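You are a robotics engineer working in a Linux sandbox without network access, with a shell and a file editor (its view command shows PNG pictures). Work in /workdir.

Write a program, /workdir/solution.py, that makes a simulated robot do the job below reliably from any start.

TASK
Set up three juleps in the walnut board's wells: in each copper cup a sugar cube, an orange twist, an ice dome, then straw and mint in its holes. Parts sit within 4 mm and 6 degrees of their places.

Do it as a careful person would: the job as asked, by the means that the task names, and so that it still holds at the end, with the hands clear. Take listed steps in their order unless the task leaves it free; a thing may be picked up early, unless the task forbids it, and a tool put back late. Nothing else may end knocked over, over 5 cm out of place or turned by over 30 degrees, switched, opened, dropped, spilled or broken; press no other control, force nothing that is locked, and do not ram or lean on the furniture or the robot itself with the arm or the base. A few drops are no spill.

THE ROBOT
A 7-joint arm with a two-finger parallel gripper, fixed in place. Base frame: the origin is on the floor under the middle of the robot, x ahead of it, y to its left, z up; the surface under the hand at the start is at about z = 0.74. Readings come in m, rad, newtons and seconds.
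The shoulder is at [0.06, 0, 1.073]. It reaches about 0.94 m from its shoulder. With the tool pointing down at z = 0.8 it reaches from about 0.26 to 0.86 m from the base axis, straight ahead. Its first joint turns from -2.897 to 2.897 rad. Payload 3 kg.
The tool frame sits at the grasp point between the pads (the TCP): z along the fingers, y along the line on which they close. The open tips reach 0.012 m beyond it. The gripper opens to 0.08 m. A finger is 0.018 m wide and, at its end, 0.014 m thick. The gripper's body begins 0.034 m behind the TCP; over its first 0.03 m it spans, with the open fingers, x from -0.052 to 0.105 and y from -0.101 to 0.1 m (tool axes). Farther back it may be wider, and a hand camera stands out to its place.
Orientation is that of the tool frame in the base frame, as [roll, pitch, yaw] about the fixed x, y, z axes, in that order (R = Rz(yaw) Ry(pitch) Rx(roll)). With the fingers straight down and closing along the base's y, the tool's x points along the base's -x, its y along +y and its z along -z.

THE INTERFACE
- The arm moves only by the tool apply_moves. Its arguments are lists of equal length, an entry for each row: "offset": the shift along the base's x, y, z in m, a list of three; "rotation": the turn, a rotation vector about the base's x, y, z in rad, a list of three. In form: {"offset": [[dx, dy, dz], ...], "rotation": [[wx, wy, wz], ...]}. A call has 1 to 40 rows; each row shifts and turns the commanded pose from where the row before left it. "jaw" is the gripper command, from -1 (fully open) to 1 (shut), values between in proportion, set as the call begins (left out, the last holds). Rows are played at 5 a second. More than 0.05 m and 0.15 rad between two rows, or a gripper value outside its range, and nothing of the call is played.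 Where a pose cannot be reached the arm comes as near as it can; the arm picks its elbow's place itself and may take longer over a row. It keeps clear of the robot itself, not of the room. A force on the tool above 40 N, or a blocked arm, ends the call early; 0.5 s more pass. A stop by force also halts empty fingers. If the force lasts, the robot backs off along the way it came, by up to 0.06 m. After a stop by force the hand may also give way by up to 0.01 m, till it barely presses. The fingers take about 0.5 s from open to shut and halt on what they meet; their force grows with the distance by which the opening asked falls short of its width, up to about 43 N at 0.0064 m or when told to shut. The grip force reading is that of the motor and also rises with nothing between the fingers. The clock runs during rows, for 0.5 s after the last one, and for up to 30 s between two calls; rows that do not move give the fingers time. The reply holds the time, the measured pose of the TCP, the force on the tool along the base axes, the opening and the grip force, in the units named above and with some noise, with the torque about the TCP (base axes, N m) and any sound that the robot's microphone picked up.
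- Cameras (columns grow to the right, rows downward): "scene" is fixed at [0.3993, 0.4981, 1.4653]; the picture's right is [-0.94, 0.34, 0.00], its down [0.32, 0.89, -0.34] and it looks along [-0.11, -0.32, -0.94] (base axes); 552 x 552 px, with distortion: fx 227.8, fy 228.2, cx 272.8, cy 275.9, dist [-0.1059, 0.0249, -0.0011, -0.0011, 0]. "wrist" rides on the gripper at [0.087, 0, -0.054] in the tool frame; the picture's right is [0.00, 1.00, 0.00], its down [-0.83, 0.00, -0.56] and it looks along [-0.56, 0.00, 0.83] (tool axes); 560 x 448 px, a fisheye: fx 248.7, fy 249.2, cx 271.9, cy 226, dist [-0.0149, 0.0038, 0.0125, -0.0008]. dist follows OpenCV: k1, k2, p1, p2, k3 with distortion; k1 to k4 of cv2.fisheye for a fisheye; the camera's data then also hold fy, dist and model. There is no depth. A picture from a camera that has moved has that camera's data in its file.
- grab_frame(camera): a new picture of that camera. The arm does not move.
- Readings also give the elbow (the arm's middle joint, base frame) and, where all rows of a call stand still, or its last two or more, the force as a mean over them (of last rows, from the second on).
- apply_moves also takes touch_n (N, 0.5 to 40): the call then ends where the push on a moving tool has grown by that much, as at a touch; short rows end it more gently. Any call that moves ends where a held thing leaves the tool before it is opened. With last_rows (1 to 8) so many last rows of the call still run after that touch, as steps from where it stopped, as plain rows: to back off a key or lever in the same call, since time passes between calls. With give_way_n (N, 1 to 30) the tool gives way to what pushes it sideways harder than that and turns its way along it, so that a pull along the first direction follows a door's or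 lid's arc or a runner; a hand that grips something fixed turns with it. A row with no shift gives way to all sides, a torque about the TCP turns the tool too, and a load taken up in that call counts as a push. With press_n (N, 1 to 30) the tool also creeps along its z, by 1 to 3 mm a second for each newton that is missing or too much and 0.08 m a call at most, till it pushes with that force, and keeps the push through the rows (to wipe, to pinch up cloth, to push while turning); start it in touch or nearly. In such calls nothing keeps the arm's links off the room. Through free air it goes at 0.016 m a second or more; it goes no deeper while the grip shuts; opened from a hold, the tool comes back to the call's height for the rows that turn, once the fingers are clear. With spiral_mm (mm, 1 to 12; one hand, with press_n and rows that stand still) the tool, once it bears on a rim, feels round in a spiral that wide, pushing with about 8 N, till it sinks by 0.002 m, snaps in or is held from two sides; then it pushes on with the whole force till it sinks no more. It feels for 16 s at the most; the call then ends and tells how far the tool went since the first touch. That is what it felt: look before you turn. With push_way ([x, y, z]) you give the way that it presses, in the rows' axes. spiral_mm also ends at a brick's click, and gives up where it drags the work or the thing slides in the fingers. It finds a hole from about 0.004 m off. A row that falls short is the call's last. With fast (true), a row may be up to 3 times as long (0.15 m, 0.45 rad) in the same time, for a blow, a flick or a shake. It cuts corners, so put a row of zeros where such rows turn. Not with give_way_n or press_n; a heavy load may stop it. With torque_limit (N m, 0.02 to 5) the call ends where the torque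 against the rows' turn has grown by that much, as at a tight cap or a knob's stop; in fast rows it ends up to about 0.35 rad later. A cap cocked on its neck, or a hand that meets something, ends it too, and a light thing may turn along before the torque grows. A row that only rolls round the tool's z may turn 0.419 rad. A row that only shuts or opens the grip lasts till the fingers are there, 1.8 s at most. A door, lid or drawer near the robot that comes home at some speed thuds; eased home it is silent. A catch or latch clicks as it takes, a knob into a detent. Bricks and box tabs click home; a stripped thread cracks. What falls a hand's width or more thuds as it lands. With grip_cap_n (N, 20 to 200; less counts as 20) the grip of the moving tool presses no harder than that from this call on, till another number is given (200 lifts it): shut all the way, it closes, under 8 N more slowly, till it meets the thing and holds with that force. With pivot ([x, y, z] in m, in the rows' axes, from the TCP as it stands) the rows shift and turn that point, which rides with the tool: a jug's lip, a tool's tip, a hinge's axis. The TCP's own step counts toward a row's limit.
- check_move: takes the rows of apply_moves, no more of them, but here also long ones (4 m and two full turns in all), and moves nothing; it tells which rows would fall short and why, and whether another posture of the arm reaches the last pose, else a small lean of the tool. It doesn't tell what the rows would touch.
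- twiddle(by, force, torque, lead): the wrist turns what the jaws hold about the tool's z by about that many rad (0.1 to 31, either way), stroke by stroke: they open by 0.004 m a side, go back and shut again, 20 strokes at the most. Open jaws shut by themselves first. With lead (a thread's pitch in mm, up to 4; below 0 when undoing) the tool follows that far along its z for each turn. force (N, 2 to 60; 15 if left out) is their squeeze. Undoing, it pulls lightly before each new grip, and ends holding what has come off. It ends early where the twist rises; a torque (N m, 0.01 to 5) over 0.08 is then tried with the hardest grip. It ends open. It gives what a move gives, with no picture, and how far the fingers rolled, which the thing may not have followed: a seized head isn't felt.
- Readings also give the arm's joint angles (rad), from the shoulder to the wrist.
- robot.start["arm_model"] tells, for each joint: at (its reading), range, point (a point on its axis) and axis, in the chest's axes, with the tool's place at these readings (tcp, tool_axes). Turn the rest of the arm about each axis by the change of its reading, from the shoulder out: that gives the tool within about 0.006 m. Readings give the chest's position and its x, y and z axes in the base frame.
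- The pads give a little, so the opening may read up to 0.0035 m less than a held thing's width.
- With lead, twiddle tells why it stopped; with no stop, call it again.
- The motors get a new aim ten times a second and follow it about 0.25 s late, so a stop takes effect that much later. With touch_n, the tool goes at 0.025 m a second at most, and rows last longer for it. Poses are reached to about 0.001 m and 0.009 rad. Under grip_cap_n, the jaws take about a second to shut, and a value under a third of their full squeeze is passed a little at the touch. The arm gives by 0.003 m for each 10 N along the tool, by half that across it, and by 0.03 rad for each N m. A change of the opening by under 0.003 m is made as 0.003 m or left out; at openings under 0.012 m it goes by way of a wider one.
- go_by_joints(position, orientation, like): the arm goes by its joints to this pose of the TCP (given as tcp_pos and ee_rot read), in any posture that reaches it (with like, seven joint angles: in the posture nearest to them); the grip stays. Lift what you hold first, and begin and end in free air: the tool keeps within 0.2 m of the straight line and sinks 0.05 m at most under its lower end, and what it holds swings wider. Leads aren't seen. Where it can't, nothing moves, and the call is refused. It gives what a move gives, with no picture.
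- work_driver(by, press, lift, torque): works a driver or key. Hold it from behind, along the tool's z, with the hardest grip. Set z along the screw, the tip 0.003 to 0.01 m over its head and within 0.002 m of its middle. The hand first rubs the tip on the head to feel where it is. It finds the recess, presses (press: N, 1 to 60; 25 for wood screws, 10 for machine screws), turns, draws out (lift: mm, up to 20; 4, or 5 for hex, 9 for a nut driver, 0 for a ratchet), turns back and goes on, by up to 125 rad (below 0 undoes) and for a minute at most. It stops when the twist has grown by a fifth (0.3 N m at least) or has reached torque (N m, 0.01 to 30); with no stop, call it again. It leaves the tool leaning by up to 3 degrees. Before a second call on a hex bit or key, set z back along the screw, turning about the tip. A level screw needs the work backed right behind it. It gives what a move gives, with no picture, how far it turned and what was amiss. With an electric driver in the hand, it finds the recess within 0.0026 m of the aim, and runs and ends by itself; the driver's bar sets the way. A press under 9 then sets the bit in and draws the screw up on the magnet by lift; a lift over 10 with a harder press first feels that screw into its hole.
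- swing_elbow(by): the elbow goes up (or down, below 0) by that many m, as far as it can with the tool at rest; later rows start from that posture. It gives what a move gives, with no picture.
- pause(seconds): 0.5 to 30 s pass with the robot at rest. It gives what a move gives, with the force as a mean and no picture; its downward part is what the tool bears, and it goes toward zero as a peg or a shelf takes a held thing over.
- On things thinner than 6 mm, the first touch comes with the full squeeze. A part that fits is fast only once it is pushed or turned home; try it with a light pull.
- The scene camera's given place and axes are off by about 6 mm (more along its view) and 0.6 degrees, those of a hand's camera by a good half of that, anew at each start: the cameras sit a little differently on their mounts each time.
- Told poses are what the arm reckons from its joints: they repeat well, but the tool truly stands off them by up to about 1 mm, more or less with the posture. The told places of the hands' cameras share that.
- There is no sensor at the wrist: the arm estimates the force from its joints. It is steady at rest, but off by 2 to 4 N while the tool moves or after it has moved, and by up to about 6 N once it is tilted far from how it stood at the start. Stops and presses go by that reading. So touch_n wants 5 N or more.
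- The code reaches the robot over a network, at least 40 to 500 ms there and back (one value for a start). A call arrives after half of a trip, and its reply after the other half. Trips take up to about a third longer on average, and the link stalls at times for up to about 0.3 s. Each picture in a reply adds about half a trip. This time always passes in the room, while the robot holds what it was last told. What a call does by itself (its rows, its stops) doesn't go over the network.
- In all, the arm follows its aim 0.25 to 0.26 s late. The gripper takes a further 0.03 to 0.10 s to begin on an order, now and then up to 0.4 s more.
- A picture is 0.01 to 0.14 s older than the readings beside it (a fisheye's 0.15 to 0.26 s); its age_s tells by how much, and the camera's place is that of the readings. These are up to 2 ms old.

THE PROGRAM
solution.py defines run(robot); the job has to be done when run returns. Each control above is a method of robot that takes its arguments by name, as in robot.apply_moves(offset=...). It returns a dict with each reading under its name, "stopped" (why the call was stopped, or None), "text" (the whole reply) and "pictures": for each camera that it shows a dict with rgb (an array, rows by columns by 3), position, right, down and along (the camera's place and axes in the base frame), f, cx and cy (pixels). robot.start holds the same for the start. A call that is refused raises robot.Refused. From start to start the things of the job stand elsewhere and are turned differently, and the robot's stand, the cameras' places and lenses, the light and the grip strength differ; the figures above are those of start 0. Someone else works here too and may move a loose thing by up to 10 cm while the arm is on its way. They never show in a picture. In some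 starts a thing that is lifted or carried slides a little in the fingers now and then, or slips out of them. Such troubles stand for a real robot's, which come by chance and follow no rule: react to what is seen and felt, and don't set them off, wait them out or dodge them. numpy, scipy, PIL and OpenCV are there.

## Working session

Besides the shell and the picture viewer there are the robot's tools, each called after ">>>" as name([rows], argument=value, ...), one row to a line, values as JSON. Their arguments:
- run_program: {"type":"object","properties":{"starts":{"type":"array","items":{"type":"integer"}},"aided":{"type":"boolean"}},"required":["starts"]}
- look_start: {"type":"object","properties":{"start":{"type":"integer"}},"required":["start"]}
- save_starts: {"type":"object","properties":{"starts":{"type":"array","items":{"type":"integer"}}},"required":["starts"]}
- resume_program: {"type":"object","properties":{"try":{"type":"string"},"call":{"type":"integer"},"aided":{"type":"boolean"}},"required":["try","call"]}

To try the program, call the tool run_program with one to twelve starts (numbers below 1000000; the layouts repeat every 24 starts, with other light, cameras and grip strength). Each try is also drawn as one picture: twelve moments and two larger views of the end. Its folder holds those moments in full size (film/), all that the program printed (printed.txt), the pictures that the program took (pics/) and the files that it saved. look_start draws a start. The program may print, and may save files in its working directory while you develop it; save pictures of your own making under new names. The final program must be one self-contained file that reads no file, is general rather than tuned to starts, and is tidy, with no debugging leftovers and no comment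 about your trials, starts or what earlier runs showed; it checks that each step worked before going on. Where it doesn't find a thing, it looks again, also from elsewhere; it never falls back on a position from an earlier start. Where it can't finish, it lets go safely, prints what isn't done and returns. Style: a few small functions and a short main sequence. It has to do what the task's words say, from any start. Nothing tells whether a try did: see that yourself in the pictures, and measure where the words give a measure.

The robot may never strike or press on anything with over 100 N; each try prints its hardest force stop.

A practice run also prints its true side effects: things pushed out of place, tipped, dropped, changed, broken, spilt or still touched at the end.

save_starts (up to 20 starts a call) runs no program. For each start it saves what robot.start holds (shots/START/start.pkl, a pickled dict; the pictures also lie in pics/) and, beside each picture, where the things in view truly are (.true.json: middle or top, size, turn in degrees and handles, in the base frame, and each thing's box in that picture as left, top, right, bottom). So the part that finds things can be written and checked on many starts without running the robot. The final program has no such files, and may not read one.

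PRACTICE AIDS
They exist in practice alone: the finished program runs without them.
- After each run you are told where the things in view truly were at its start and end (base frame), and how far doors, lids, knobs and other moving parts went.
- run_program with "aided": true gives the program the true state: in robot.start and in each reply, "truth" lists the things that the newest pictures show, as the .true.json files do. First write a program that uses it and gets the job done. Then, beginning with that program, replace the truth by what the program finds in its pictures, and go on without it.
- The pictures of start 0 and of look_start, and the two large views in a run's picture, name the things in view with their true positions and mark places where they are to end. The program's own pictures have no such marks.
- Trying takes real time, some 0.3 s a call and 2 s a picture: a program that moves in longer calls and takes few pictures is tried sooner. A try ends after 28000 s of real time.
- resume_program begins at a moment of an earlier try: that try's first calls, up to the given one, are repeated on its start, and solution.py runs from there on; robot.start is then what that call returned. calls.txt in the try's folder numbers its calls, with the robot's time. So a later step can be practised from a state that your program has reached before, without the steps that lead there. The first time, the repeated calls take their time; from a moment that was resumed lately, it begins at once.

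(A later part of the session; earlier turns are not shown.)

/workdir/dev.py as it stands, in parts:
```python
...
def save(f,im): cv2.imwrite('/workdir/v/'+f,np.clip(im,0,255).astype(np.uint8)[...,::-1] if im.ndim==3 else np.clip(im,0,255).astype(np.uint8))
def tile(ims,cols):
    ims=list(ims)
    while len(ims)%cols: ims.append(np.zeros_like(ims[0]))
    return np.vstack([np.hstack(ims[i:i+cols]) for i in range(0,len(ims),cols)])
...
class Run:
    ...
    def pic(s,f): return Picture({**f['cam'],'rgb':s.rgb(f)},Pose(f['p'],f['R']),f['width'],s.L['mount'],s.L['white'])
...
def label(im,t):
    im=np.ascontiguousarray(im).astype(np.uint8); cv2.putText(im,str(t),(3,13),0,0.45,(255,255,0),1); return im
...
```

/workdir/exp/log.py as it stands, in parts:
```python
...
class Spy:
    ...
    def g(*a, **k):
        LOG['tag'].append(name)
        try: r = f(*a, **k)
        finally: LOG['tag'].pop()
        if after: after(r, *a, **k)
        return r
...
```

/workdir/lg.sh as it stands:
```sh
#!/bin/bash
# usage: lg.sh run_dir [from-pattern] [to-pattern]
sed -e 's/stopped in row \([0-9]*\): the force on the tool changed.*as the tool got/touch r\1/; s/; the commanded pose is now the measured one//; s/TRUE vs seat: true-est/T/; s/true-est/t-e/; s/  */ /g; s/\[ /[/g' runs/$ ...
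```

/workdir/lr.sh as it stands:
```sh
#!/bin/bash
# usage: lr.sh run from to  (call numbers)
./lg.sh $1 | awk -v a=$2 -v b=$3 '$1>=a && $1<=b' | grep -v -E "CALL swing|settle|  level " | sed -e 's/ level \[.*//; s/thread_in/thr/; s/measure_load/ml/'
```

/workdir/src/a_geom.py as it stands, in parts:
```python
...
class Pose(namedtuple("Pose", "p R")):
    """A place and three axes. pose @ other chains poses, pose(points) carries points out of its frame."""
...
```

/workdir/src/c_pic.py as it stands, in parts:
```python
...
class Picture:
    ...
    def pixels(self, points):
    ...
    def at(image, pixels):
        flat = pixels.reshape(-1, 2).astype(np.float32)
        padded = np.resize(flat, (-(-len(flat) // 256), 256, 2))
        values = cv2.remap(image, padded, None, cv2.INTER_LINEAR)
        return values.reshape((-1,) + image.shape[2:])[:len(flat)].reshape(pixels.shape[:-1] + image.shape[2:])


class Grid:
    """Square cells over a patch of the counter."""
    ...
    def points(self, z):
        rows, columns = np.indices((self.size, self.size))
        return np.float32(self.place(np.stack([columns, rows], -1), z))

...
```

```bash
cd /workdir; ./lr.sh 048_start143 100 800 | cut -c1-150 | head -150
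```

```text
101  held set_cup/ml off [0.8 0.2 -0.4] tilt 0/0 yaw 6 w 58.8 f 21.6
101  fit_cup q 1.00 moved [0.6 -0. -0. ] t-e [0.6 -0.2 0.4] yaw 6 tilt 0
105  held set_cup off [0.8 -0.5 -0.2] tilt 0/0 yaw 6 w 58.8 f 22.3
105  gap q 1.00 cup [0.6 0.2] well [-0.7 0.6]
112  held set_cup/feel_in off [0.3 0.2 -0.1] tilt 1/0 yaw 6 w 58.8 f 22.0
123  inspect copper cup 1 T [-0.4 -0.3 -0.5] yaw 6 tilt 0 | seen foot [0.3 0. 0.3] mid [0.3 0. 0.3] yaw -1.6 tilt 0.0 q 0.93
123  choose [502.5 -99.9 758. ] 0.1 [0. -0. 1.]
130  close t-e [0. 0. -0.4] yaw 0 tilt 93
141  held lay_out/fetch off [-0.7 -2.5 -0.4] tilt 94/93 yaw 0 w 27.6 f 12.8 level
154  laid out
161  about [array([557.2, -109.7, 751.3]), array([603.9, -115.6, 751.4]), array([650.7, -121.6, 751.2]), array([551.5, -154.1, 751. ]), array([597.6, 
161  plan [557.2 -109.7 751.3] 2.6 tilt 0.00
161  plan [603.9 -115.6 751.4] 2.5 tilt 0.00
161  plan [650.7 -121.6 751.2] 3.1 tilt 0.00
168  close t-e [0. -0.2 -0.4] yaw 0 tilt 0
179  held fetch off [-0.1 -0. 0. ] tilt 0/0 yaw -0 w 14.4 f 12.3
182  held drop_in off [0.3 0.4 -0.1] tilt 0/0 yaw -0 w 14.4 f 11.6
186  held drop_in off [0.7 0.4 -0.2] tilt 0/0 yaw -0 w 14.4 f 12.5
196  see sugar cube q 1.00 t-e [-0.5 0.4 -0.6] yaw 2 tilt 0 err [4. 16.5] -5 lens [9.4 7.8 155. ]
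196  inspect sugar cube 1 T [-4.2 -16.3 -0.5] yaw -3 tilt 0 | seen foot [4.1 16.5 0.1] mid [4.1 16.5 0.1] yaw -4.9 tilt 0.0 q 1.00
196  plan [765.3 -116.7 808.2] 0.1 tilt 0.00
196  plan [765.8 -166.7 808.2] 0.1 tilt 0.00
196  plan [766.3 -216.8 808.2] 0.1 tilt 0.00
203  close t-e [-1.2 50.1 -0.2] yaw 1 tilt 0
223  pinch True 0.0072 1.6
228  held fetch off [-34.8 36.4 49.4] tilt 0/0 yaw 1 w 7.2 f 1.4
230  held ml off [32.2 -336.7 30.9] tilt 0/0 yaw 1 w 7.2 f 1.4
230  fit_held q 1.00 moved [-0.8 0.1 -0. ] t-e [214.6 -261.8 -29.7] yaw 1 tilt 0
232  held off [-1.7 -351.1 29.6] tilt 0/17 yaw 3 w 7.2 f 2.1 level
232  fit_held q 1.00 moved [-0.4 -0. -0. ] t-e [254.6 -242. -28. ] yaw 3 tilt 0
232  see sugar cube q 0.87 t-e [-11.2 -11.1 -0.8] yaw -39 tilt 0 err [-6.9 5.3] 36 lens [1.1 2.8 158.7]
238  poke [-16.7 -7.6] [-7.6 -4.4] miss [-0.1 -0.4 0.6] [0.2 -0.3 0.8]
240  held off [-2.3 -352.1 30. ] tilt 0/17 yaw 3 w 7.2 f 1.7 level
240  fit_held q 1.00 moved [-1.4 -0.2 -0. ] t-e [255.4 -242.3 -28.4] yaw 3 tilt 0
240  see sugar cube q 0.75 t-e [-6.7 -6.1 -0.8] yaw -29 tilt 0 err [-10.3 9.5] 24 lens [0.2 2.8 159. ]
245  poke [2.6 -18.8] [4.5 -14.4] miss [-0. 0.1 0.3] [0.6 -0.1 0.7]
247  held off [-1.7 -352.1 28.6] tilt 0/17 yaw 2 w 6.8 f 0.8 level
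247  fit_held q 1.00 moved [-1.2 -0.2 -0. ] t-e [255.3 -242.3 -28.2] yaw 2 tilt 0
247  see sugar cube q 0.75 t-e [-5.6 -4.2 -0.8] yaw -40 tilt 0 err [-9.3 7.3] 41 lens [0.9 2.8 159.5]
252  poke [9.6 -14.7] [9.3 -8. ] miss [0.2 0.5 0.9] [-0.5 -1.1 0.7]
254  held off [-1.1 -351.7 31.1] tilt 0/17 yaw 2 w 6.8 f 1.2 level
254  fit_held q 1.00 moved [2.1 -0.2 -0. ] t-e [256.3 -241.1 -28. ] yaw 2 tilt 0
254  see sugar cube q 0.58 t-e [-3.5 -3.3 -0.8] yaw -40 tilt 0 err [-7.2 5.1] -45 lens [0.4 2.7 159.6]
262  poke [9. -11.3] [4.5 -2.6] miss [0. -0.2 0.8] [0.8 -0.1 1.1]
264  held off [-0.4 -351.3 31.6] tilt 0/17 yaw 2 w 6.8 f 1.0 level
264  fit_held q 1.00 moved [2.8 -0.3 -0. ] t-e [255.8 -240.7 -27.8] yaw 2 tilt 0
264  see sugar cube q 0.93 t-e [0.1 0.7 -0.8] yaw -0 tilt 0 err [-1.7 2. ] 8 lens [0.8 2.4 159.5]
272  poke [1.4 -5.7] [-0.9 -1.6] miss [-0.4 1.2 1.5] [-0.1 -0.6 0.7]
274  held off [-0.5 -352. 29.2] tilt 0/17 yaw 2 w 6.8 f 1.3 level
274  fit_held q 1.00 moved [3.8 -0.3 -0. ] t-e [256.3 -241. -27.5] yaw 2 tilt 0
274  see sugar cube q 1.00 t-e [-0.1 -0.2 -0.7] yaw -1 tilt 0 err [-1.9 1.1] 7 lens [1.1 2.8 159.3]
280  poke [15.3 4.8] [10.7 4.1] miss [-0.1 -0.5 1.5] [0.5 -0.5 1.3]
282  held off [-0. -351.4 31. ] tilt 0/17 yaw 2 w 6.8 f 0.7 level
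282  fit_held q 1.00 moved [1.7 -0.2 -0. ] t-e [255.7 -241.1 -28.2] yaw 2 tilt 0
282  see sugar cube q 0.76 t-e [-2.9 -3.9 -0.8] yaw -40 tilt 0 err [-2.8 -2.5] 43 lens [0.8 2.6 159.6]
282  DONE after 6
282  see sugar cube q 0.76 t-e [-2.9 -3.9 -0.8] yaw -40 tilt 0 err [-3.9 -20.4] -32 lens [0.8 2.6 159.6]
288  poke [11.9 14.7] [7.6 12.7] miss [0.3 0.6 1.2] [0.1 0.1 1.1]
290  held off [-1.4 -351.8 31. ] tilt 0/17 yaw 2 w 6.8 f 0.7 level
290  fit_held q 1.00 moved [1. -0.2 0. ] t-e [255.8 -241.5 -28.6] yaw 2 tilt 0
290  see sugar cube q 0.66 t-e [-1.3 -2.6 -0.8] yaw -42 tilt 0 err [-1.6 -18.5] -27 lens [0.4 2.7 159.7]
295  poke [10.8 13.1] [2.3 8.5] miss [-0.3 0.3 1.5] [0.5 -0.1 1.5]
297  held off [-1.5 -352.7 28.4] tilt 0/17 yaw 2 w 6.8 f 1.1 level
297  fit_held q 1.00 moved [-0.3 -0.2 -0. ] t-e [255.8 -242.5 -28. ] yaw 2 tilt 0
297  see sugar cube q 0.61 t-e [-5.2 -5.3 -0.8] yaw -38 tilt 0 err [-0.2 -20. ] -29 lens [0.4 3.2 159.4]
308  poke [5.4 14.5] [1.3 12.2] miss [-0.1 -0.1 1.6] [0.7 0.1 1.6]
310  held off [-1.5 -352.2 29.6] tilt 0/17 yaw 2 w 6.8 f 0.8 level
310  fit_held q 1.00 moved [-0.1 -0.3 -0. ] t-e [255.5 -242. -28.5] yaw 2 tilt 0
310  see sugar cube q 0.77 t-e [-4.4 -5.4 -0.8] yaw -44 tilt 0 err [0.6 -19.9] -23 lens [0.6 2.8 159.7]
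316  poke [5.3 14.7] [1.2 12.4] miss [0.1 0.3 1.6] [-0.7 -0.5 1.5]
318  held off [-0.5 -352.2 30.6] tilt 0/17 yaw 2 w 6.8 f 1.0 level
318  fit_held q 1.00 moved [-1.4 -0.3 -0. ] t-e [255.3 -242.6 -29.1] yaw 2 tilt 0
318  see sugar cube q 0.73 t-e [-5.2 -5.9 -0.8] yaw 34 tilt 0 err [1. -20.3] -9 lens [0.5 3. 159.8]
330  poke [-19. 1.8] [-9.4 0.4] miss [0.5 0.2 -0.2] [-0.4 -0. -0.5]
332  held off [-0.8 -351.8 28.6] tilt 0/17 yaw 2 w 6.8 f 1.4 level
332  fit_held q 1.00 moved [1. -0.1 0. ] t-e [255.5 -241.9 -26.8] yaw 2 tilt 0
332  see sugar cube q 0.84 t-e [-0.7 -1. -0.8] yaw -17 tilt 0 err [-2.4 -17. ] -42 lens [1. 3. 158.2]
337  poke [11.7 12.2] [4. 6.3] miss [0.8 0.2 -0.2] [0.8 -0.3 -0.2]
339  held off [-1.3 -351.9 30.1] tilt 0/17 yaw 2 w 6.8 f 1.2 level
339  fit_held q 1.00 moved [-0.3 -0.2 -0. ] t-e [255.2 -242.4 -27.2] yaw 3 tilt 0
339  see sugar cube q 0.81 t-e [-5.2 -4.2 -0.8] yaw -33 tilt 0 err [-2.3 -19.3] -26 lens [0.6 3.5 158.1]
345  poke [8.6 8.2] [3.3 4.1] miss [0.2 0.1 0.3] [0.7 0.3 -0.2]
347  held off [-1.1 -351.1 28.9] tilt 0/18 yaw 2 w 6.8 f 1.5 level
347  fit_held q 1.00 moved [-0.7 -0.2 -0. ] t-e [254.2 -242. -26.8] yaw 3 tilt 0
347  see sugar cube q 0.60 t-e [-7.1 -6.5 -0.8] yaw -33 tilt 0 err [-1.9 -20.6] -28 lens [1.3 2.7 157.7]
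353  poke [6.6 6.9] [3.6 4.8] miss [0.1 0.2 0.2] [-0. -0.2 0.2]
355  held off [-0.9 -351.5 29.6] tilt 0/17 yaw 2 w 6.8 f 1.4 level
355  fit_held q 1.00 moved [-0.1 -0.3 -0. ] t-e [255.1 -241.7 -27.6] yaw 2 tilt 0
355  see sugar cube q 0.66 t-e [-7. -5. -0.8] yaw -29 tilt 0 err [-2.2 -19. ] -31 lens [1.3 3. 158.9]
360  poke [6.6 6.9] [3.6 4.8] miss [0.4 -0.1 0.4] [0.4 -0.6 -0.3]
362  held off [-1.9 -351.3 30.5] tilt 0/17 yaw 2 w 6.8 f 0.8 level
362  fit_held q 1.00 moved [0.7 -0.2 0. ] t-e [255.5 -241.3 -27.3] yaw 2 tilt 0
362  see sugar cube q 0.76 t-e [-6.5 -5.3 -0.8] yaw -45 tilt 0 err [-1.7 -19.2] -16 lens [0.4 2.6 158.6]
374  poke [6.6 6.9] [3.6 4.8] miss [0.1 -0.3 0.3] [0.4 -0.3 0.1]
376  held off [-1.4 -350.9 30.9] tilt 0/17 yaw 2 w 6.8 f 1.5 level
376  fit_held q 1.00 moved [0.1 0.1 0. ] t-e [255.4 -241.2 -27.2] yaw 2 tilt 0
376  see sugar cube q 0.78 t-e [-5.8 -5.7 -0.8] yaw -36 tilt 0 err [-0.9 -19.4] -25 lens [0.2 2.4 157.8]
383  poke [6.6 6.9] [3.6 4.8] miss [-0.8 0.3 0.5] [0.2 -0.2 0.3]
385  held off [-1.4 -350.9 32. ] tilt 0/17 yaw 2 w 6.8 f 1.1 level
385  fit_held q 1.00 moved [-0.7 0.1 -0. ] t-e [255.6 -241.2 -27.7] yaw 2 tilt 0
385  see sugar cube q 0.70 t-e [-5.7 -5.4 -0.8] yaw -35 tilt 0 err [-0.8 -19.1] -26 lens [0.4 2.3 158.9]
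385  DONE after 10
385  see sugar cube q 0.70 t-e [-5.7 -5.4 -0.8] yaw -35 tilt 0 err [13.1 -3.5] -9 lens [0.4 2.3 158.9]
393  poke [-17.6 -0. ] [-7.9 -0.7] miss [-0.3 -0.2 0.6] [-0.4 -0.4 0.2]
395  held off [-1.1 -350.4 31. ] tilt 0/17 yaw 2 w 6.8 f 1.4 level
395  fit_held q 1.00 moved [0.6 -0.1 0. ] t-e [255.1 -240.5 -27.3] yaw 2 tilt 0
395  see sugar cube q 1.00 t-e [0.1 -0.4 -0.7] yaw 0 tilt 0 err [9.7 -2. ] -36 lens [1.1 1.7 158.5]
402  poke [-8.3 17.5] [-4.3 8.7] miss [0. -0.2 0.8] [-0.1 0. 0.2]
404  held off [-1.9 -350.3 32.2] tilt 0/17 yaw 3 w 6.8 f 1.0 level
404  fit_held q 1.00 moved [1.4 -0.2 -0. ] t-e [254.8 -240.8 -28.2] yaw 3 tilt 0
404  see sugar cube q 0.85 t-e [-0.2 -1.1 -0.7] yaw -1 tilt 0 err [2.5 -0. ] -25 lens [1. 2.5 159.3]
411  poke [-4.1 10.4] [-2.3 3.9] miss [-0.2 0.4 1. ] [0.6 -0. 0.4]
413  held off [-2. -350.2 31. ] tilt 0/17 yaw 3 w 6.8 f 1.0 level
413  fit_held q 1.00 moved [0.6 -0.4 0. ] t-e [254.5 -240.3 -27.7] yaw 3 tilt 0
413  see sugar cube q 0.97 t-e [-1.3 -0.6 -0.8] yaw 7 tilt 0 err [-2. 1.4] -28 lens [1.4 1.8 158.9]
419  poke [15.5 10.5] [11.1 8.9] miss [0.1 0.3 1.2] [0.6 -0.5 0.6]
421  held off [-1.4 -350.3 30.7] tilt 0/17 yaw 2 w 6.8 f 1.0 level
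421  fit_held q 1.00 moved [1.9 -0.6 -0. ] t-e [254.6 -240.2 -27.5] yaw 2 tilt 0
421  see sugar cube q 0.60 t-e [-4.6 -4.9 -0.8] yaw 2 tilt 0 err [-2. -1.2] -17 lens [1.8 1.9 159. ]
430  poke [1.6 -15.9] [6.3 -11.2] miss [0.1 0.1 0.5] [-0.9 -0.8 0.6]
432  held off [-2.3 -350.1 32. ] tilt 0/17 yaw 3 w 6.8 f 0.9 level
432  fit_held q 1.00 moved [2.6 -0.4 -0. ] t-e [255.6 -239.2 -27.6] yaw 2 tilt 0
432  see sugar cube q 0.82 t-e [-0.3 -1.1 -0.8] yaw 4 tilt 0 err [-0.8 1.5] -16 lens [1. 1.4 159. ]
440  poke [14.9 12.1] [10.6 10.1] miss [0. 0.2 1.1] [-0.2 0.3 1. ]
442  held off [-2. -350.8 30.9] tilt 0/18 yaw 2 w 6.8 f 1.0 level
442  fit_held q 1.00 moved [3.1 -0.1 -0. ] t-e [256.3 -239.9 -27.9] yaw 2 tilt 0
442  see sugar cube q 0.85 t-e [-3.7 -5.2 -0.8] yaw 8 tilt 0 err [-1.9 -1.4] -16 lens [0.5 1.7 159.1]
445  CALL go_by_joints time_s: 699.0 tcp_pos: [0.5279, 0.0443, 1.0894] ee_rot: [3.141, -0.004, -2.355] contact_force: [0.7,
451  poke [2.4 -15.1] [6.5 -9.8] miss [-0. -0. 0.9] [0.1 0.1 0.5]
453  held off [-0.7 -351.4 29.4] tilt 0/17 yaw 2 w 6.8 f 0.9 level
453  fit_held q 1.00 moved [4.5 -0.2 -0.1] t-e [256.9 -239.6 -27.5] yaw 2 tilt 0
453  see sugar cube q 0.99 t-e [0.4 -0.1 -0.8] yaw 1 tilt 0 err [-0.7 2.7] -6 lens [0.7 1.5 159. ]
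462  poke [5.3 -14.5] [8. -10.7] miss [-0.1 -0.3 0.9] [-0.3 0.1 0.9]
464  held off [-0.5 -350.5 31.3] tilt 0/17 yaw 2 w 6.8 f 1.1 level
464  fit_held q 1.00 moved [4.8 0.2 -0.1] t-e [256.6 -239.6 -27.3] yaw 2 tilt 0
464  see sugar cube q 0.98 t-e [0.1 -0.5 -0.8] yaw 3 tilt 0 err [-0.8 2.3] -8 lens [1. 2.1 158.9]
469  poke [5.1 -14. ] [8. -10.3] miss [0.1 -0.2 1.1] [-0.2 -0.5 1.1]
471  held off [-1.6 -350.8 31.2] tilt 0/17 yaw 2 w 6.8 f 0.9 level
471  fit_held q 1.00 moved [5.1 -0.1 -0.1] t-e [256.5 -239.6 -27.5] yaw 2 tilt 0
471  see sugar cube q 0.91 t-e [-0. -0.6 -0.8] yaw 1 tilt 0 err [-0.8 2.1] -7 lens [1. 2.4 159.3]
476  poke [5.5 -13.9] [8.3 -10.1] miss [0.2 0.3 0.9] [-0.1 -0.4 0.7]
478  held off [-2.5 -350.7 31.1] tilt 0/17 yaw 3 w 6.8 f 1.0 level
478  fit_held q 1.00 moved [5.3 0.1 -0.1] t-e [256.5 -240. -27.8] yaw 2 tilt 0
478  see sugar cube q 0.72 t-e [-0.4 -1.5 -0.8] yaw 1 tilt 0 err [-0.7 1.1] -7 lens [0.9 2.8 159.7]
491  poke [5.6 -12.6] [8.7 -10.6] miss [0.3 -0.6 1.1] [-0.6 1. 0.8]
493  held off [-2.1 -351.7 29.5] tilt 0/17 yaw 2 w 6.8 f 1.3 level
493  fit_held q 1.00 moved [6.1 -0.5 -0.1] t-e [257.5 -239.3 -27.4] yaw 2 tilt 0
493  see sugar cube q 0.91 t-e [0.3 -0.4 -0.8] yaw 0 tilt 0 err [-0.7 2.4] -5 lens [0.7 2. 159.4]
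493  DONE after 10
493  see sugar cube q 0.91 t-e [0.3 -0.4 -0.8] yaw 0 tilt 0 err [-8.2 10.1] -37 lens [0.7 2. 159.4]
```

```bash
cd /workdir && for s in 110 137 104 143; do echo == $s; ./lg.sh 048_start$s | grep -E "PRINT|pinch|STOP|CAUGHT|SOUND|DONE|Trace" | cut -c1-90 | tr '\n' ';' | sed 's/DONE after/D/g'; echo; ./lg.sh 048_start$s | grep -E "fit_held|held  *off|pinch" | awk '/fit_held/{printf "%s:q%s%s,%s ", $1,substr($4,1,3),$6,$7} /pinch/{printf "\nPINCH "}' | sed 's/q1.0//g' | cut -c1-900; done
```

```text
== 110
177  pinch True 0.0071 1.4;230  D 4;331  D 10;423  D 10;516  PRINT the arm couldn't get to a place;565  pinch True 0.007 1.1;669  D 10;769  D 10;869  D 10;901  PRINT the arm was stopped on its way;1076  pinch True 0.0068 1.1;1195  D 10;1294  D 10;1396  D 10;1422  STOP put_back/thread_in/feel_in touch r2 [0.7, 0.8, 0.5] [0.6861, 0.5234, 0.8933];1425  CAUGHT;1436  STOP put_back/thread_in/feel_in touch r2 [-0.2, 0.4, 0.7] [0.6861, 0.5227, 0.8827];1439  CAUGHT;1453  STOP put_back/thread_in/feel_in touch r2 [0.3, 0.6, 1.1] [0.6876, 0.524, 0.8737];1456  CAUGHT;1464  STOP put_back/thread_in/feel_in touch r2 [0.7, -0.3, 2.5] [0.6869, 0.5247, 0.8729];1467  CAUGHT;1475  STOP put_back/thread_in/feel_in touch r2 [-0.1, 0.6, 3.2] [0.686, 0.5245, 0.8735];1478  CAUGHT;1485  STOP put_back/thread_in/feel_in touch r2 [0.0, -0.1, 2.0] [0.6848, 0.5234, 0.8732];1488  CAUGHT;1499  STOP put_back/thread_in/feel_in touch r2 [-0.4, -0.3, 2.7] [0.6862, 0.5225, 0.8733];1502  CAUGHT;1510  STOP put_back/thread_in/feel_in touch r2 [-0.2, 0.2, 1.5] [0.6868, 0.5224, 0.8722];1513  CAUGHT;1513  PRINT a straw doesn't find its hole;1521  STOP recover/put_back/thread_in/feel_in touch r2 [0.5, 0.1, 0.5] [0.6872, 0.5235, 0.;1524  CAUGHT;1534  STOP recover/put_back/thread_in/feel_in touch r1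 [0.1, 0.8, 2.9] [0.6863, 0.523, 0.8;1537  CAUGHT;1547  STOP recover/put_back/thread_in/feel_in touch r1 [-0.2, 0.5, 2.6] [0.6874, 0.5218, 0;1550  CAUGHT;1560  STOP recover/put_back/thread_in/feel_in touch r1 [1.1, -0.7, 2.4] [0.6871, 0.524, 0.;1563  CAUGHT;1574  STOP recover/put_back/thread_in/feel_in touch r1 [0.1, 1.2, 1.1] [0.6865, 0.5242, 0.;1577  CAUGHT;1590  STOP recover/put_back/thread_in/feel_in touch r1 [0.0, -0.3, 0.4] [0.6847, 0.5226, 0;1593  CAUGHT;1602  STOP recover/put_back/thread_in/feel_in touch r1 [0.7, -1.0, 2.0] [0.6857, 0.5219, 0;1605  CAUGHT;1613  STOP recover/put_back/thread_in/feel_in touch r1 [1.1, 0.0, 0.9] [0.6872, 0.5217, 0.;1616  CAUGHT;1628  PRINT there is no straw at hand to nudge with;

PINCH 184:q0.8[-1.4,0.3 186:[-0.1,0.3 198:[-1.8,0.1 213:[-2.,0.1 221:[-2.2,0.1 230:[3.2,0.1 238:[3.,0.5 248:[1.7,0.3 256:[1.7,0.2 264:[3.4,0.4 273:[4.2,0.3 282:[2.3,0.2 292:[2.1,-0. 300:[3.2,0.4 308:[2.9,0.2 322:[3.4,0.4 331:[4.6,0.3 339:[0.9,0.1 346:[-0.3,0.2 353:q0.9[-10.6,0.1 360:q0.9[-10.8,0.1 370:q0.9[-10.6,0.3 378:q0.9[-10.4,0. 390:q0.9[-10.6,-0.1 399:q0.9[-10.1,-0.1 408:q0.9[-9.4,0.1 415:q0.9[-9.2,0.2 423:q0.9[-9.2,0.2 438:q0.9[-9.4,-0. 448:q0.9[-9.4,0.2 458:q0.9[-9.4,-0.2 467:q0.9[-9.4,-0.1 476:q0.9[-9.4,0.1 484:q0.9[-9.2,0.1 492:q0.9[-9.8,-0.1 508:q0.9[-8.8,-0. 518:[-0.2,0.1 
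PINCH 572:q0.8[-2.1,0. 574:q0.9[0.2,0.4 585:[0.1,0.5 600:[0.1,0.9 614:[-0.1,0.4 622:[2.1,0.6 631:[3.6,0.9 640:[5.5,0.5 647:[6.2,0.3 654:[6.1,0.6 662:[5.6,0.5 669:[6.6,0.5 685:[7.4,0.6 693:[7.5,1.1 700:q0.0[8.2,0.7 707:q0.0[6.2,0.5 714:[1.5,0.4 721:q0.9[2.7,0.2 729:q0.9[3.4,0.5 737:q0.9[3.5,0.3 744:[2.7,0.4 756:q0.9[3.2,0.7 769:[3.4,0.4 776:q0.9[-1.2,0.3 784:q0.9[-1.,0.4 792:[-3.1,0.3 800:[-3.8,0.3 809:[-3.6,0.6 818:[-5.6,0.3 829:[-5.8,0.5 837:[-7.,0.5 845:q0.9[-6.8,0.5 857:[-6.5,0.3 869:q0.9[-6.,0.4 878:q0.9[-5.2,0.2 892:[-6.,0.3 903:[-0.2,0.2 
PINCH 1083:[-0.2,0.1 1085:[0.3,-0.1 1098:[0.5,-0.1 1111:[1.3,0. 1120:[2.3,-0.2 1131:[2.2,-0. 1142:[4.3,0.3 1159:[5.6,0. 1167:[5.8,0.1 1175:[5.1,0.2 1187:[5.7,0. 1195:[5.7,-0.1 1204:[5.8,-0.3 1212:[5.4,-0.2 1219:[5.3,0.2 1226:[5.6,-0.1 1234:[5.2,-0.2 1251:[5.9,0.4 1259:[6.,0.2 1267:[5.5,0.1 1280:[4.1,-0.1 1287:[5.6,0.2 1294:[6.5,-0.2 1304:[6.1,0.1 1312:[5.3,0. 1322:[4.3,-0.1 1330:[4.5,-0.1 1337:[4.8,-0.2 1347:[4.9,-0.2 1355:[5.5,-0.1 1363:[4.7,-0.1 1371:[4.5,0.1 1383:[5.8,0.1 1396:[6.6,-0.3 1406:[6.1,0. 1414:[4.4,-0.3 1427:[-2.7,-0.2 1441:[-6.3,-0.3 1458:[-0.,0.4 1469:[2.8,-0.4 1480:[2.4,0.4 1490:[3.1,0. 1504:[1.9,-0.2 1515:[4.,0.5 1526:[-0.1,0.1 1539:[2.7,0.4 1552:[2.8,-0.4 1565:[3.1,0.1 1579:[2.2,0.3 1595:[2.1,-0.3 1607:[0.8,0. 
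== 137
189  pinch True 0.0072 1.9;198  D 0;312  D 10;367  D 5;418  D 4;534  STOP put_back/thread_in/feel_in touch r2 [0.2, -0.8, 3.5] [0.7761, -0.0573, 0.8725];537  CAUGHT;544  STOP put_back/thread_in/feel_in touch r2 [1.4, 0.4, 1.3] [0.7771, -0.0575, 0.8723];547  CAUGHT;562  STOP put_back/thread_in/feel_in touch r2 [0.0, -0.5, 3.4] [0.7784, -0.057, 0.8725];565  CAUGHT;573  STOP put_back/thread_in/feel_in touch r2 [0.3, -0.9, 1.0] [0.7777, -0.0564, 0.8728];576  CAUGHT;583  STOP put_back/thread_in/feel_in touch r2 [-0.4, 0.5, 3.1] [0.7759, -0.0562, 0.8728];586  CAUGHT;597  STOP put_back/thread_in/feel_in touch r2 [0.0, -0.9, 1.0] [0.7758, -0.0573, 0.873];600  CAUGHT;608  STOP put_back/thread_in/feel_in touch r2 [1.1, 0.5, 2.4] [0.7764, -0.0575, 0.873];611  CAUGHT;620  STOP put_back/thread_in/feel_in touch r2 [-0.1, -0.9, 1.6] [0.7779, -0.0578, 0.8734];623  CAUGHT;623  PRINT a straw doesn't find its hole;631  STOP recover/put_back/thread_in/feel_in touch r2 [1.5, -1.1, 2.3] [0.7773, -0.0573, 0;667  pinch True 0.0068 1.5;707  D 3;801  D 10;899  D 9;1011  PRINT a straw doesn't hang as it should;1098  pinch True 0.0072 1.6;1208  D 10;1270  D 5;1371  D 10;1448  STOP put_back/thread_in/feel_in touch r2 [0.3, 0.2, 0.1] [0.7856, -0.1565, 0.8727];1451  CAUGHT;1459  STOP put_back/thread_in/feel_in touch r2 [0.1, -0.4, 2.7] [0.7857, -0.1578, 0.8726];1462  CAUGHT;1470  STOP put_back/thread_in/feel_in touch r2 [-2.2, 1.0, 1.7] [0.7867, -0.1575, 0.8719];1473  CAUGHT;1483  STOP put_back/thread_in/feel_in touch r2 [-2.1, 1.3, 2.3] [0.7866, -0.1559, 0.872];1486  CAUGHT;1496  STOP put_back/thread_in/feel_in touch r2 [0.7, 2.8, 0.3] [0.7844, -0.1568, 0.8727];1499  CAUGHT;1508  STOP put_back/thread_in/feel_in touch r2 [0.9, 1.2, 2.1] [0.7848, -0.1571, 0.8722];1511  CAUGHT;1529  STOP put_back/thread_in/feel_in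 touch r2 [-1.5, 1.3, 0.5] [0.7851, -0.1582, 0.8734];1533  CAUGHT;1540  STOP put_back/thread_in/feel_in touch r2 [-2.0, 1.2, 1.1] [0.7862, -0.1581, 0.8727];1543  CAUGHT;1543  PRINT a straw doesn't find its hole;1553  STOP recover/put_back/thread_in/feel_in touch r2 [-0.1, 1.1, 0.6] [0.7851, -0.1578, ;1556  CAUGHT;1567  STOP recover/put_back/thread_in/feel_in touch r1 [-1.0, 0.1, 2.0] [0.785, -0.1575, 0;1570  CAUGHT;1581  STOP recover/put_back/thread_in/feel_in touch r1 [-0.7, -0.9, 1.1] [0.7869, -0.1572,;1584  CAUGHT;1591  STOP recover/put_back/thread_in/feel_in touch r1 [-0.3, 0.7, 0.8] [0.786, -0.1562, 0;1594  CAUGHT;1606  STOP recover/put_back/thread_in/feel_in touch r1 [-0.3, 0.3, 2.1] [0.7851, -0.1567, ;1609  CAUGHT;1635  PRINT a straw isn't where it was;

PINCH 196:[-1.8,-0.1 198:[0.,0. 207:q0.9[1.,-0. 218:[1.5,0.3 226:q0.9[3.6,-0.2 238:[3.1,0.2 249:[3.3,0.1 261:q0.9[3.7,0. 278:q0.9[3.8,-0.2 286:q0.9[3.5,0.1 294:q0.9[3.6,0.1 303:q0.9[4.,-0.1 312:q0.9[4.,0. 323:[3.8,-0.1 332:[0.2,0.1 341:[0.4,-0. 350:[0.3,-0.1 359:[3.5,0.3 367:[1.1,-0.2 376:[-0.7,-0.1 385:[-1.2,-0. 398:q0.9[-1.3,0.2 407:q0.9[-3.7,0.1 418:[-3.3,-0.1 426:q0.9[-4.7,0.5 435:q0.9[-5.3,0.3 448:q0.9[-4.3,0.4 458:q0.9[-4.3,0.2 466:q0.9[-4.7,0.2 473:q0.9[-8.2,0.2 482:[-5.5,-0. 490:q0.9[-6.3,0.2 499:q0.9[-7.4,0.1 506:q0.9[-6.5,0.3 518:q0.9[-7.5,0.1 526:[-5.9,-0.1 539:[-2.8,0.7 549:[3.4,-0.3 567:[2.5,0.2 578:[2.,-0.3 588:[2.8,-0.1 602:[2.6,-0.1 613:[2.4,0. 625:[2.7,-0. 
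PINCH 674:[1.4,0.3 676:q0.8[0.5,-0.1 690:q0.8[0.3,-0.3 699:q0.8[0.3,-0.3 707:[4.,0. 715:q0.9[4.6,0.1 724:q0.8[4.5,-0.1 731:q0.8[-1.2,-0.3 742:q0.8[-2.1,0. 750:q0.8[-0.8,-0.4 759:q0.8[-1.8,-0. 767:q0.8[-0.9,-0.2 776:q0.8[-1.9,-0.3 784:q0.8[-1.2,-0.5 792:q0.8[-0.9,-0.2 801:q0.8[0.1,-0.5 814:q0.8[1.8,0. 823:q0.8[1.,0.1 839:q0.8[-0.3,-0.1 851:q0.8[0.1,-0.3 858:q0.8[0.6,-0.7 865:q0.8[0.4,-0.7 877:q0.8[-0.1,-0.4 884:q0.9[-0.2,0.2 892:q0.8[0.5,-0.3 899:q0.8[0.5,-0.4 907:q0.8[1.3,-0.7 919:q0.9[4.6,0.1 928:q0.9[7.5,0.5 936:q0.0[7.4,0.2 944:q0.0[6.8,0.7 953:q0.0[6.9,0.6 969:q0.0[6.8,0.3 977:q0.0[8.,0.3 992:q0.0[7.6,0.5 1005:q0.0[5.5,-0.1 1007:q0.0[5.4,-0.4 1009:q0.0[5.3,-0.1 1011:q0.0[5.1,0.1 1013:q0.0[-4.6,0.1 1015:q0.0[5.5,-0. 1017:q0.0[5.4,-0.1 1019:q0.0[5.3,0.1 
PINCH 1105:[1.8,-0. 1107:[-0.2,-0.2 1115:[-1.3,0.2 1123:[-1.9,-0.2 1135:[-6.,-0.2 1145:q0.9[-4.,-0.1 1156:[-2.3,0.3 1165:[-2.3,-0.2 1174:[-3.1,-0. 1183:[-5.2,-0.1 1191:[-6.2,-0.4 1208:[-7.1,0.1 1220:q0.9[-11.7,-0.1 1231:[-3.5,-0. 1240:[2.9,0. 1249:[3.3,0.1 1258:[3.,-0.1 1270:q0.9[3.,0.1 1279:q0.9[-8.,-0.1 1290:q0.9[-8.4,0.4 1298:q0.9[-7.8,0.3 1309:q0.9[-11.7,0.2 1318:q0.9[-11.7,0.1 1325:q0.8[-15.6,0.2 1332:q0.8[-15.1,0.2 1342:q0.8[-15.8,0.2 1349:q0.8[-15.3,0.4 1359:q0.8[-15.4,0.2 1371:q0.8[-16.4,0.3 1379:q0.8[-16.4,0.3 1392:q0.8[-17.4,0.4 1400:q0.8[-17.4,0.3 1407:q0.8[-17.4,0.2 1419:q0.8[-17.4,-0. 1431:q0.8[-17.1,0.3 1442:q0.8[-17.2,0.2 1453:[-2.,0.2 1464:[1.8,0.1 1475:[1.9,-0.2 1488:[1.3,0.1 1501:[2.5,0.1 1513:[1.6,-0.4 1535:[2.4,-0.1 1545:[2.3,-0.1 1558:[0.8,0.3 1572:[1.3,-0.1 1586:[2.,-0.3 1596:[2.3,0. 1611:[1.3,-0.3 
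== 104
196  pinch True 0.0067 1.0;205  D 0;307  D 10;338  D 2;454  D 10;550  STOP put_back/thread_in/feel_in touch r2 [0.0, -0.3, 0.5] [0.7691, -0.1071, 0.8722];553  CAUGHT;560  STOP put_back/thread_in/feel_in touch r2 [-0.1, 0.5, 1.3] [0.7697, -0.1066, 0.8731];563  CAUGHT;573  STOP put_back/thread_in/feel_in touch r2 [-0.3, 0.9, 3.0] [0.7712, -0.1067, 0.8733];576  CAUGHT;585  STOP put_back/thread_in/feel_in touch r2 [-0.3, 0.9, 3.4] [0.7706, -0.1064, 0.8733];588  CAUGHT;596  STOP put_back/thread_in/feel_in touch r2 [0.1, 0.7, 2.6] [0.7692, -0.1055, 0.8733];599  CAUGHT;616  STOP put_back/thread_in/feel_in touch r2 [0.5, 1.1, 2.3] [0.7684, -0.1081, 0.8733];619  CAUGHT;627  STOP put_back/thread_in/feel_in touch r2 [-0.8, 0.4, 2.2] [0.769, -0.1086, 0.8733];630  CAUGHT;644  STOP put_back/thread_in/feel_in touch r2 [-0.5, 0.9, 3.4] [0.7705, -0.1076, 0.873];647  CAUGHT;647  PRINT a straw doesn't find its hole;655  STOP recover/put_back/thread_in/feel_in touch r2 [-0.3, 0.9, 3.0] [0.7698, -0.1071, 0;684  pinch True 0.0069 1.8;723  D 4;830  D 10;930  D 10;1010  STOP put_back/thread_in/feel_in touch r2 [0.8, 1.1, 2.7] [0.7784, -0.1553, 0.873];1013  CAUGHT;1021  STOP put_back/thread_in/feel_in touch r2 [0.7, 0.4, 2.5] [0.7788, -0.1559, 0.8729];1024  CAUGHT;1032  STOP put_back/thread_in/feel_in touch r2 [0.6, 1.0, 2.7] [0.7797, -0.1561, 0.873];1035  CAUGHT;1043  STOP put_back/thread_in/feel_in touch r2 [-0.2, -0.4, 2.6] [0.7787, -0.1541, 0.873];1046  CAUGHT;1055  STOP put_back/thread_in/feel_in touch r2 [2.2, 1.4, 4.4] [0.7788, -0.1541, 0.8729];1058  CAUGHT;1066  STOP put_back/thread_in/feel_in touch r2 [0.8, 0.1, 2.1] [0.7774, -0.1555, 0.8734];1069  CAUGHT;1080  STOP put_back/thread_in/feel_in touch r2 [0.6, 0.0, 2.1] [0.7777, -0.1564, 0.8729];1083  CAUGHT;1092  STOP put_back/thread_in/feel_in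 touch r2 [-0.5, 0.6, 2.5] [0.7797, -0.1562, 0.8731];1095  CAUGHT;1095  PRINT a straw doesn't find its hole;1106  STOP recover/put_back/thread_in/feel_in touch r2 [0.3, 1.5, 4.8] [0.7801, -0.1564, 0;1192  pinch True 0.007 1.7;1298  D 10;1412  D 10;1527  D 10;

PINCH 203:[-0.6,-0.4 205:[0.1,-0.1 213:[1.3,0. 222:[1.5,0.1 231:[3.,-0.1 241:[1.8,0.2 249:[2.2,0.2 258:[1.4,0.4 267:[2.2,0.2 278:[2.9,-0.1 288:q0.9[-7.5,-0.5 296:[-4.7,-0.4 307:[-2.5,-0.2 319:[-0.6,-0.1 330:[2.5,0.1 338:[1.6,-0.1 350:[1.4,0.1 358:[3.5,-0.1 372:[4.1,-0.2 381:[5.4,0.1 392:[5.2,0.2 401:[1.9,-0.1 412:q0.0[8.4,0.2 431:[0.1,-0.3 438:[2.5,-0.1 446:[-0.1,-0.4 454:[1.4,-0.2 465:[-2.6,-0.4 478:[-7.2,0. 487:[-2.6,0.1 496:[-1.8,-0.1 504:[2.2,-0.1 512:[5.4,-0.2 521:q0.9[-11.8,-0.4 534:[-3.,-0.4 542:[-0.4,0.2 555:q0.9[-10.4,-0.6 565:[0.2,0.3 578:[3.2,0. 590:[1.7,0.2 601:[2.5,-0.2 621:[2.2,0.3 632:[2.,0.1 649:[2.2,-0.3 
PINCH 691:[1.4,0. 693:[0.2,-0.2 701:[1.8,-0.3 708:[4.1,-0.5 715:[2.9,-0.8 723:[1.6,-0.5 739:[2.,-0.4 750:[2.2,-0.2 758:[2.6,-0.3 772:[4.4,-0.7 781:[2.9,-0.2 790:[3.8,-0.7 797:[2.9,-0.5 805:[4.1,-0.3 813:[3.2,-0.6 822:[3.9,-0.5 830:[3.3,-0.4 842:[1.8,-0.3 850:[3.5,-0.4 858:[5.3,-0.7 866:[5.,-0.5 876:[2.7,-0.5 889:[2.9,-0.3 896:[3.7,-0.2 906:[4.5,-0.5 914:[4.5,-0.1 922:[1.2,-0.1 930:[1.8,-0.1 941:[-0.7,-0.4 948:[-0.2,-0.9 955:[-0.6,-0.4 964:[-0.6,-0.5 974:[-0.8,-0.3 984:[-1.1,-0.4 992:[-2.1,-0.3 1003:[-0.8,0.2 1015:q0.9[-13.5,-0.9 1026:[2.6,0. 1037:[3.1,0.2 1048:[2.3,0.2 1060:[2.3,0.1 1071:[2.9,0. 1085:[1.6,0.1 1097:[3.3,0.1 
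PINCH 1199:[-1.6,0. 1201:[-0.2,-0.4 1210:[-3.5,-0. 1219:[-2.7,0.1 1229:[-2.4,-0.2 1241:[-2.7,-0.5 1249:[-2.6,-0.4 1258:[0.4,-0.2 1269:[-2.7,-0.2 1277:[-3.1,-0.2 1284:[-3.1,-0.3 1298:[-7.,-0.6 1306:[-6.2,-0.2 1314:[-6.8,-0.2 1323:[-7.,-0.4 1336:[-6.1,-0.5 1352:[-6.2,-0.3 1360:[-5.7,-0.3 1367:[-5.9,-0.4 1379:[-5.9,-0.4 1391:[-6.1,-0.3 1402:[-6.1,-0.4 1412:[-5.7,-0.5 1420:[-5.5,-0.4 1432:[-4.4,-0.3 1447:[-4.3,-0.6 1458:[-5.,-0.3 1467:[-4.8,-0.1 1478:[-1.4,-0.2 1487:[-0.6,0.1 1496:[1.,0.1 1505:[3.1,-0.2 1514:[4.4,-0. 1527:q0.0[6.1,0. 1536:[0.5,-0. 1545:[-0.7,0.3 
== 143
223  pinch True 0.0072 1.6;282  D 6;385  D 10;493  D 10;566  STOP put_back/thread_in/feel_in touch r2 [-0.8, 0.7, 2.0] [0.7673, -0.2157, 0.8726];569  CAUGHT;577  STOP put_back/thread_in/feel_in touch r2 [1.5, -0.5, 2.3] [0.7676, -0.2156, 0.8724];581  CAUGHT;590  STOP put_back/thread_in/feel_in touch r2 [1.4, 0.8, 3.1] [0.7693, -0.2152, 0.8723];593  CAUGHT;605  STOP put_back/thread_in/feel_in touch r2 [-0.5, 1.1, 1.2] [0.7684, -0.2146, 0.8721];608  CAUGHT;616  STOP put_back/thread_in/feel_in touch r2 [1.4, 0.4, 3.0] [0.7673, -0.213, 0.8725];619  CAUGHT;636  STOP put_back/thread_in/feel_in touch r2 [0.9, 0.1, 2.5] [0.7668, -0.2143, 0.8725];639  CAUGHT;648  STOP put_back/thread_in/feel_in touch r2 [1.0, 0.1, 1.0] [0.7681, -0.2152, 0.8725];651  CAUGHT;660  STOP put_back/thread_in/feel_in touch r2 [0.1, 0.0, 0.5] [0.7697, -0.2153, 0.8724];663  CAUGHT;663  PRINT a straw doesn't find its hole;782  pinch False 0.0176 0.1;784  PRINT the fingers missed a straw;800  STOP fetch/take touch r2 [0.4, 0.3, 1.5] [0.5515, -0.1536, 0.7602];867  pinch True 0.0072 1.4;935  D 6;1046  D 10;1154  D 10;1216  STOP put_back/thread_in/feel_in touch r2 [1.1, 0.3, -0.9] [0.7659, -0.1154, 0.8804];1219  CAUGHT;1230  STOP put_back/thread_in/feel_in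 touch r2 [1.1, 1.3, 1.6] [0.7657, -0.1151, 0.8726];1233  CAUGHT;1241  STOP put_back/thread_in/feel_in touch r2 [1.0, 0.3, 1.3] [0.7673, -0.1152, 0.872];1244  CAUGHT;1254  STOP put_back/thread_in/feel_in touch r2 [0.9, 0.8, 1.5] [0.7671, -0.1148, 0.8721];1257  CAUGHT;1268  STOP put_back/thread_in/feel_in touch r2 [0.2, 1.9, 1.3] [0.7648, -0.1145, 0.8723];1271  CAUGHT;1279  STOP put_back/thread_in/feel_in touch r2 [0.5, 2.9, -0.1] [0.7662, -0.1156, 0.872];1283  CAUGHT;1291  STOP put_back/thread_in/feel_in touch r2 [0.8, 2.3, 0.2] [0.7657, -0.1161, 0.8719];1294  CAUGHT;1302  STOP put_back/thread_in/feel_in touch r2 [-0.6, 2.5, 0.1] [0.767, -0.1159, 0.8717];1305  CAUGHT;1305  PRINT a straw doesn't find its hole;1420  pinch False 0.0176 0.1;1422  PRINT the fingers missed a straw;

PINCH 230:[-0.8,0.1 232:[-0.4,-0. 240:[-1.4,-0.2 247:[-1.2,-0.2 254:[2.1,-0.2 264:[2.8,-0.3 274:[3.8,-0.3 282:[1.7,-0.2 290:[1.,-0.2 297:[-0.3,-0.2 310:[-0.1,-0.3 318:[-1.4,-0.3 332:[1.,-0.1 339:[-0.3,-0.2 347:[-0.7,-0.2 355:[-0.1,-0.3 362:[0.7,-0.2 376:[0.1,0.1 385:[-0.7,0.1 395:[0.6,-0.1 404:[1.4,-0.2 413:[0.6,-0.4 421:[1.9,-0.6 432:[2.6,-0.4 442:[3.1,-0.1 453:[4.5,-0.2 464:[4.8,0.2 471:[5.1,-0.1 478:[5.3,0.1 493:[6.1,-0.5 501:[-2.5,-0.6 520:[1.2,0. 528:[2.1,-0.1 540:[3.6,-0.1 549:[4.3,-0.4 559:[0.8,-0.3 571:q0.9[-12.7,0. 583:[1.2,-0.1 595:[2.3,0.3 610:[3.4,-0.3 621:[1.6,-0.4 641:[2.6,0.5 653:[1.9,-0. 665:[2.5,-0.1 
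PINCH 
PINCH 874:[-0.8,0. 876:[-0.5,-0.3 883:[-0.8,-0.1 896:[2.6,-0. 903:[-5.1,0.1 912:[-1.6,-0.2 923:[0.8,-0.3 935:[3.6,-0. 942:[-3.3,-0.4 951:[-4.5,-0.1 964:[-3.9,-0.1 974:[-2.,-0.2 982:[-5.7,-0.3 991:[-4.7,-0.1 1006:[0.5,-0.5 1017:[-4.7,-0.3 1024:[-4.9,-0.1 1035:[-4.9,-0.1 1046:[-5.1,-0.1 1055:[-5.1,-0.5 1066:[-5.5,-0.2 1075:[-5.7,-0.5 1086:[-5.7,-0.1 1096:[-5.5,-0.1 1103:[-5.9,0.1 1111:[-5.5,-0.3 1120:[-5.5,-0.3 1128:[-4.7,-0.4 1139:q0.9[-7.8,0.1 1154:q0.9[-8.4,-0.3 1162:q0.9[-8.,-0.1 1171:[-4.9,-0.2 1182:[-4.5,-0.2 1193:[-4.9,-0.2 1202:[-4.9,-0.1 1210:[-6.4,-0.2 1221:[-3.2,-0.1 1235:[0.7,0.1 1246:[2.8,-0. 1259:[3.1,-0.1 1273:[2.3,0. 1285:[2.8,-0.1 1296:[3.5,0. 1307:[2.4,0.4 
PINCH 
```

```bash
cd /workdir && cat > t86.py <<'E'
from dev import *
ims=[]
for s in (110,137,143,104):
    r=Run(f'048_start{s}'); E=[e for e in r.L['events'] if e[0]=='see' and e[5]]
    for e in E[3::max(len(E)//8,1)][:8]:
        p=r.pic(r.F[e[1]-1]); cup=Pose(*e[3]); g=Grid([0,0],0.03,0.0003); pts=cup(g.points(0.015))
        rgb=p.at(np.float32(p.rgb)/r.L['white'].astype(np.float32),p.pixels(pts))[::-1]
        ims.append(label(np.clip(255*(rgb*2.2)**0.7,0,255),'%d %d'%(s,(p.place-cup.p)[2]*1e3)))
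save('a.png',tile(ims,8))
E
python3 t86.py
```

```text
(no output)
```

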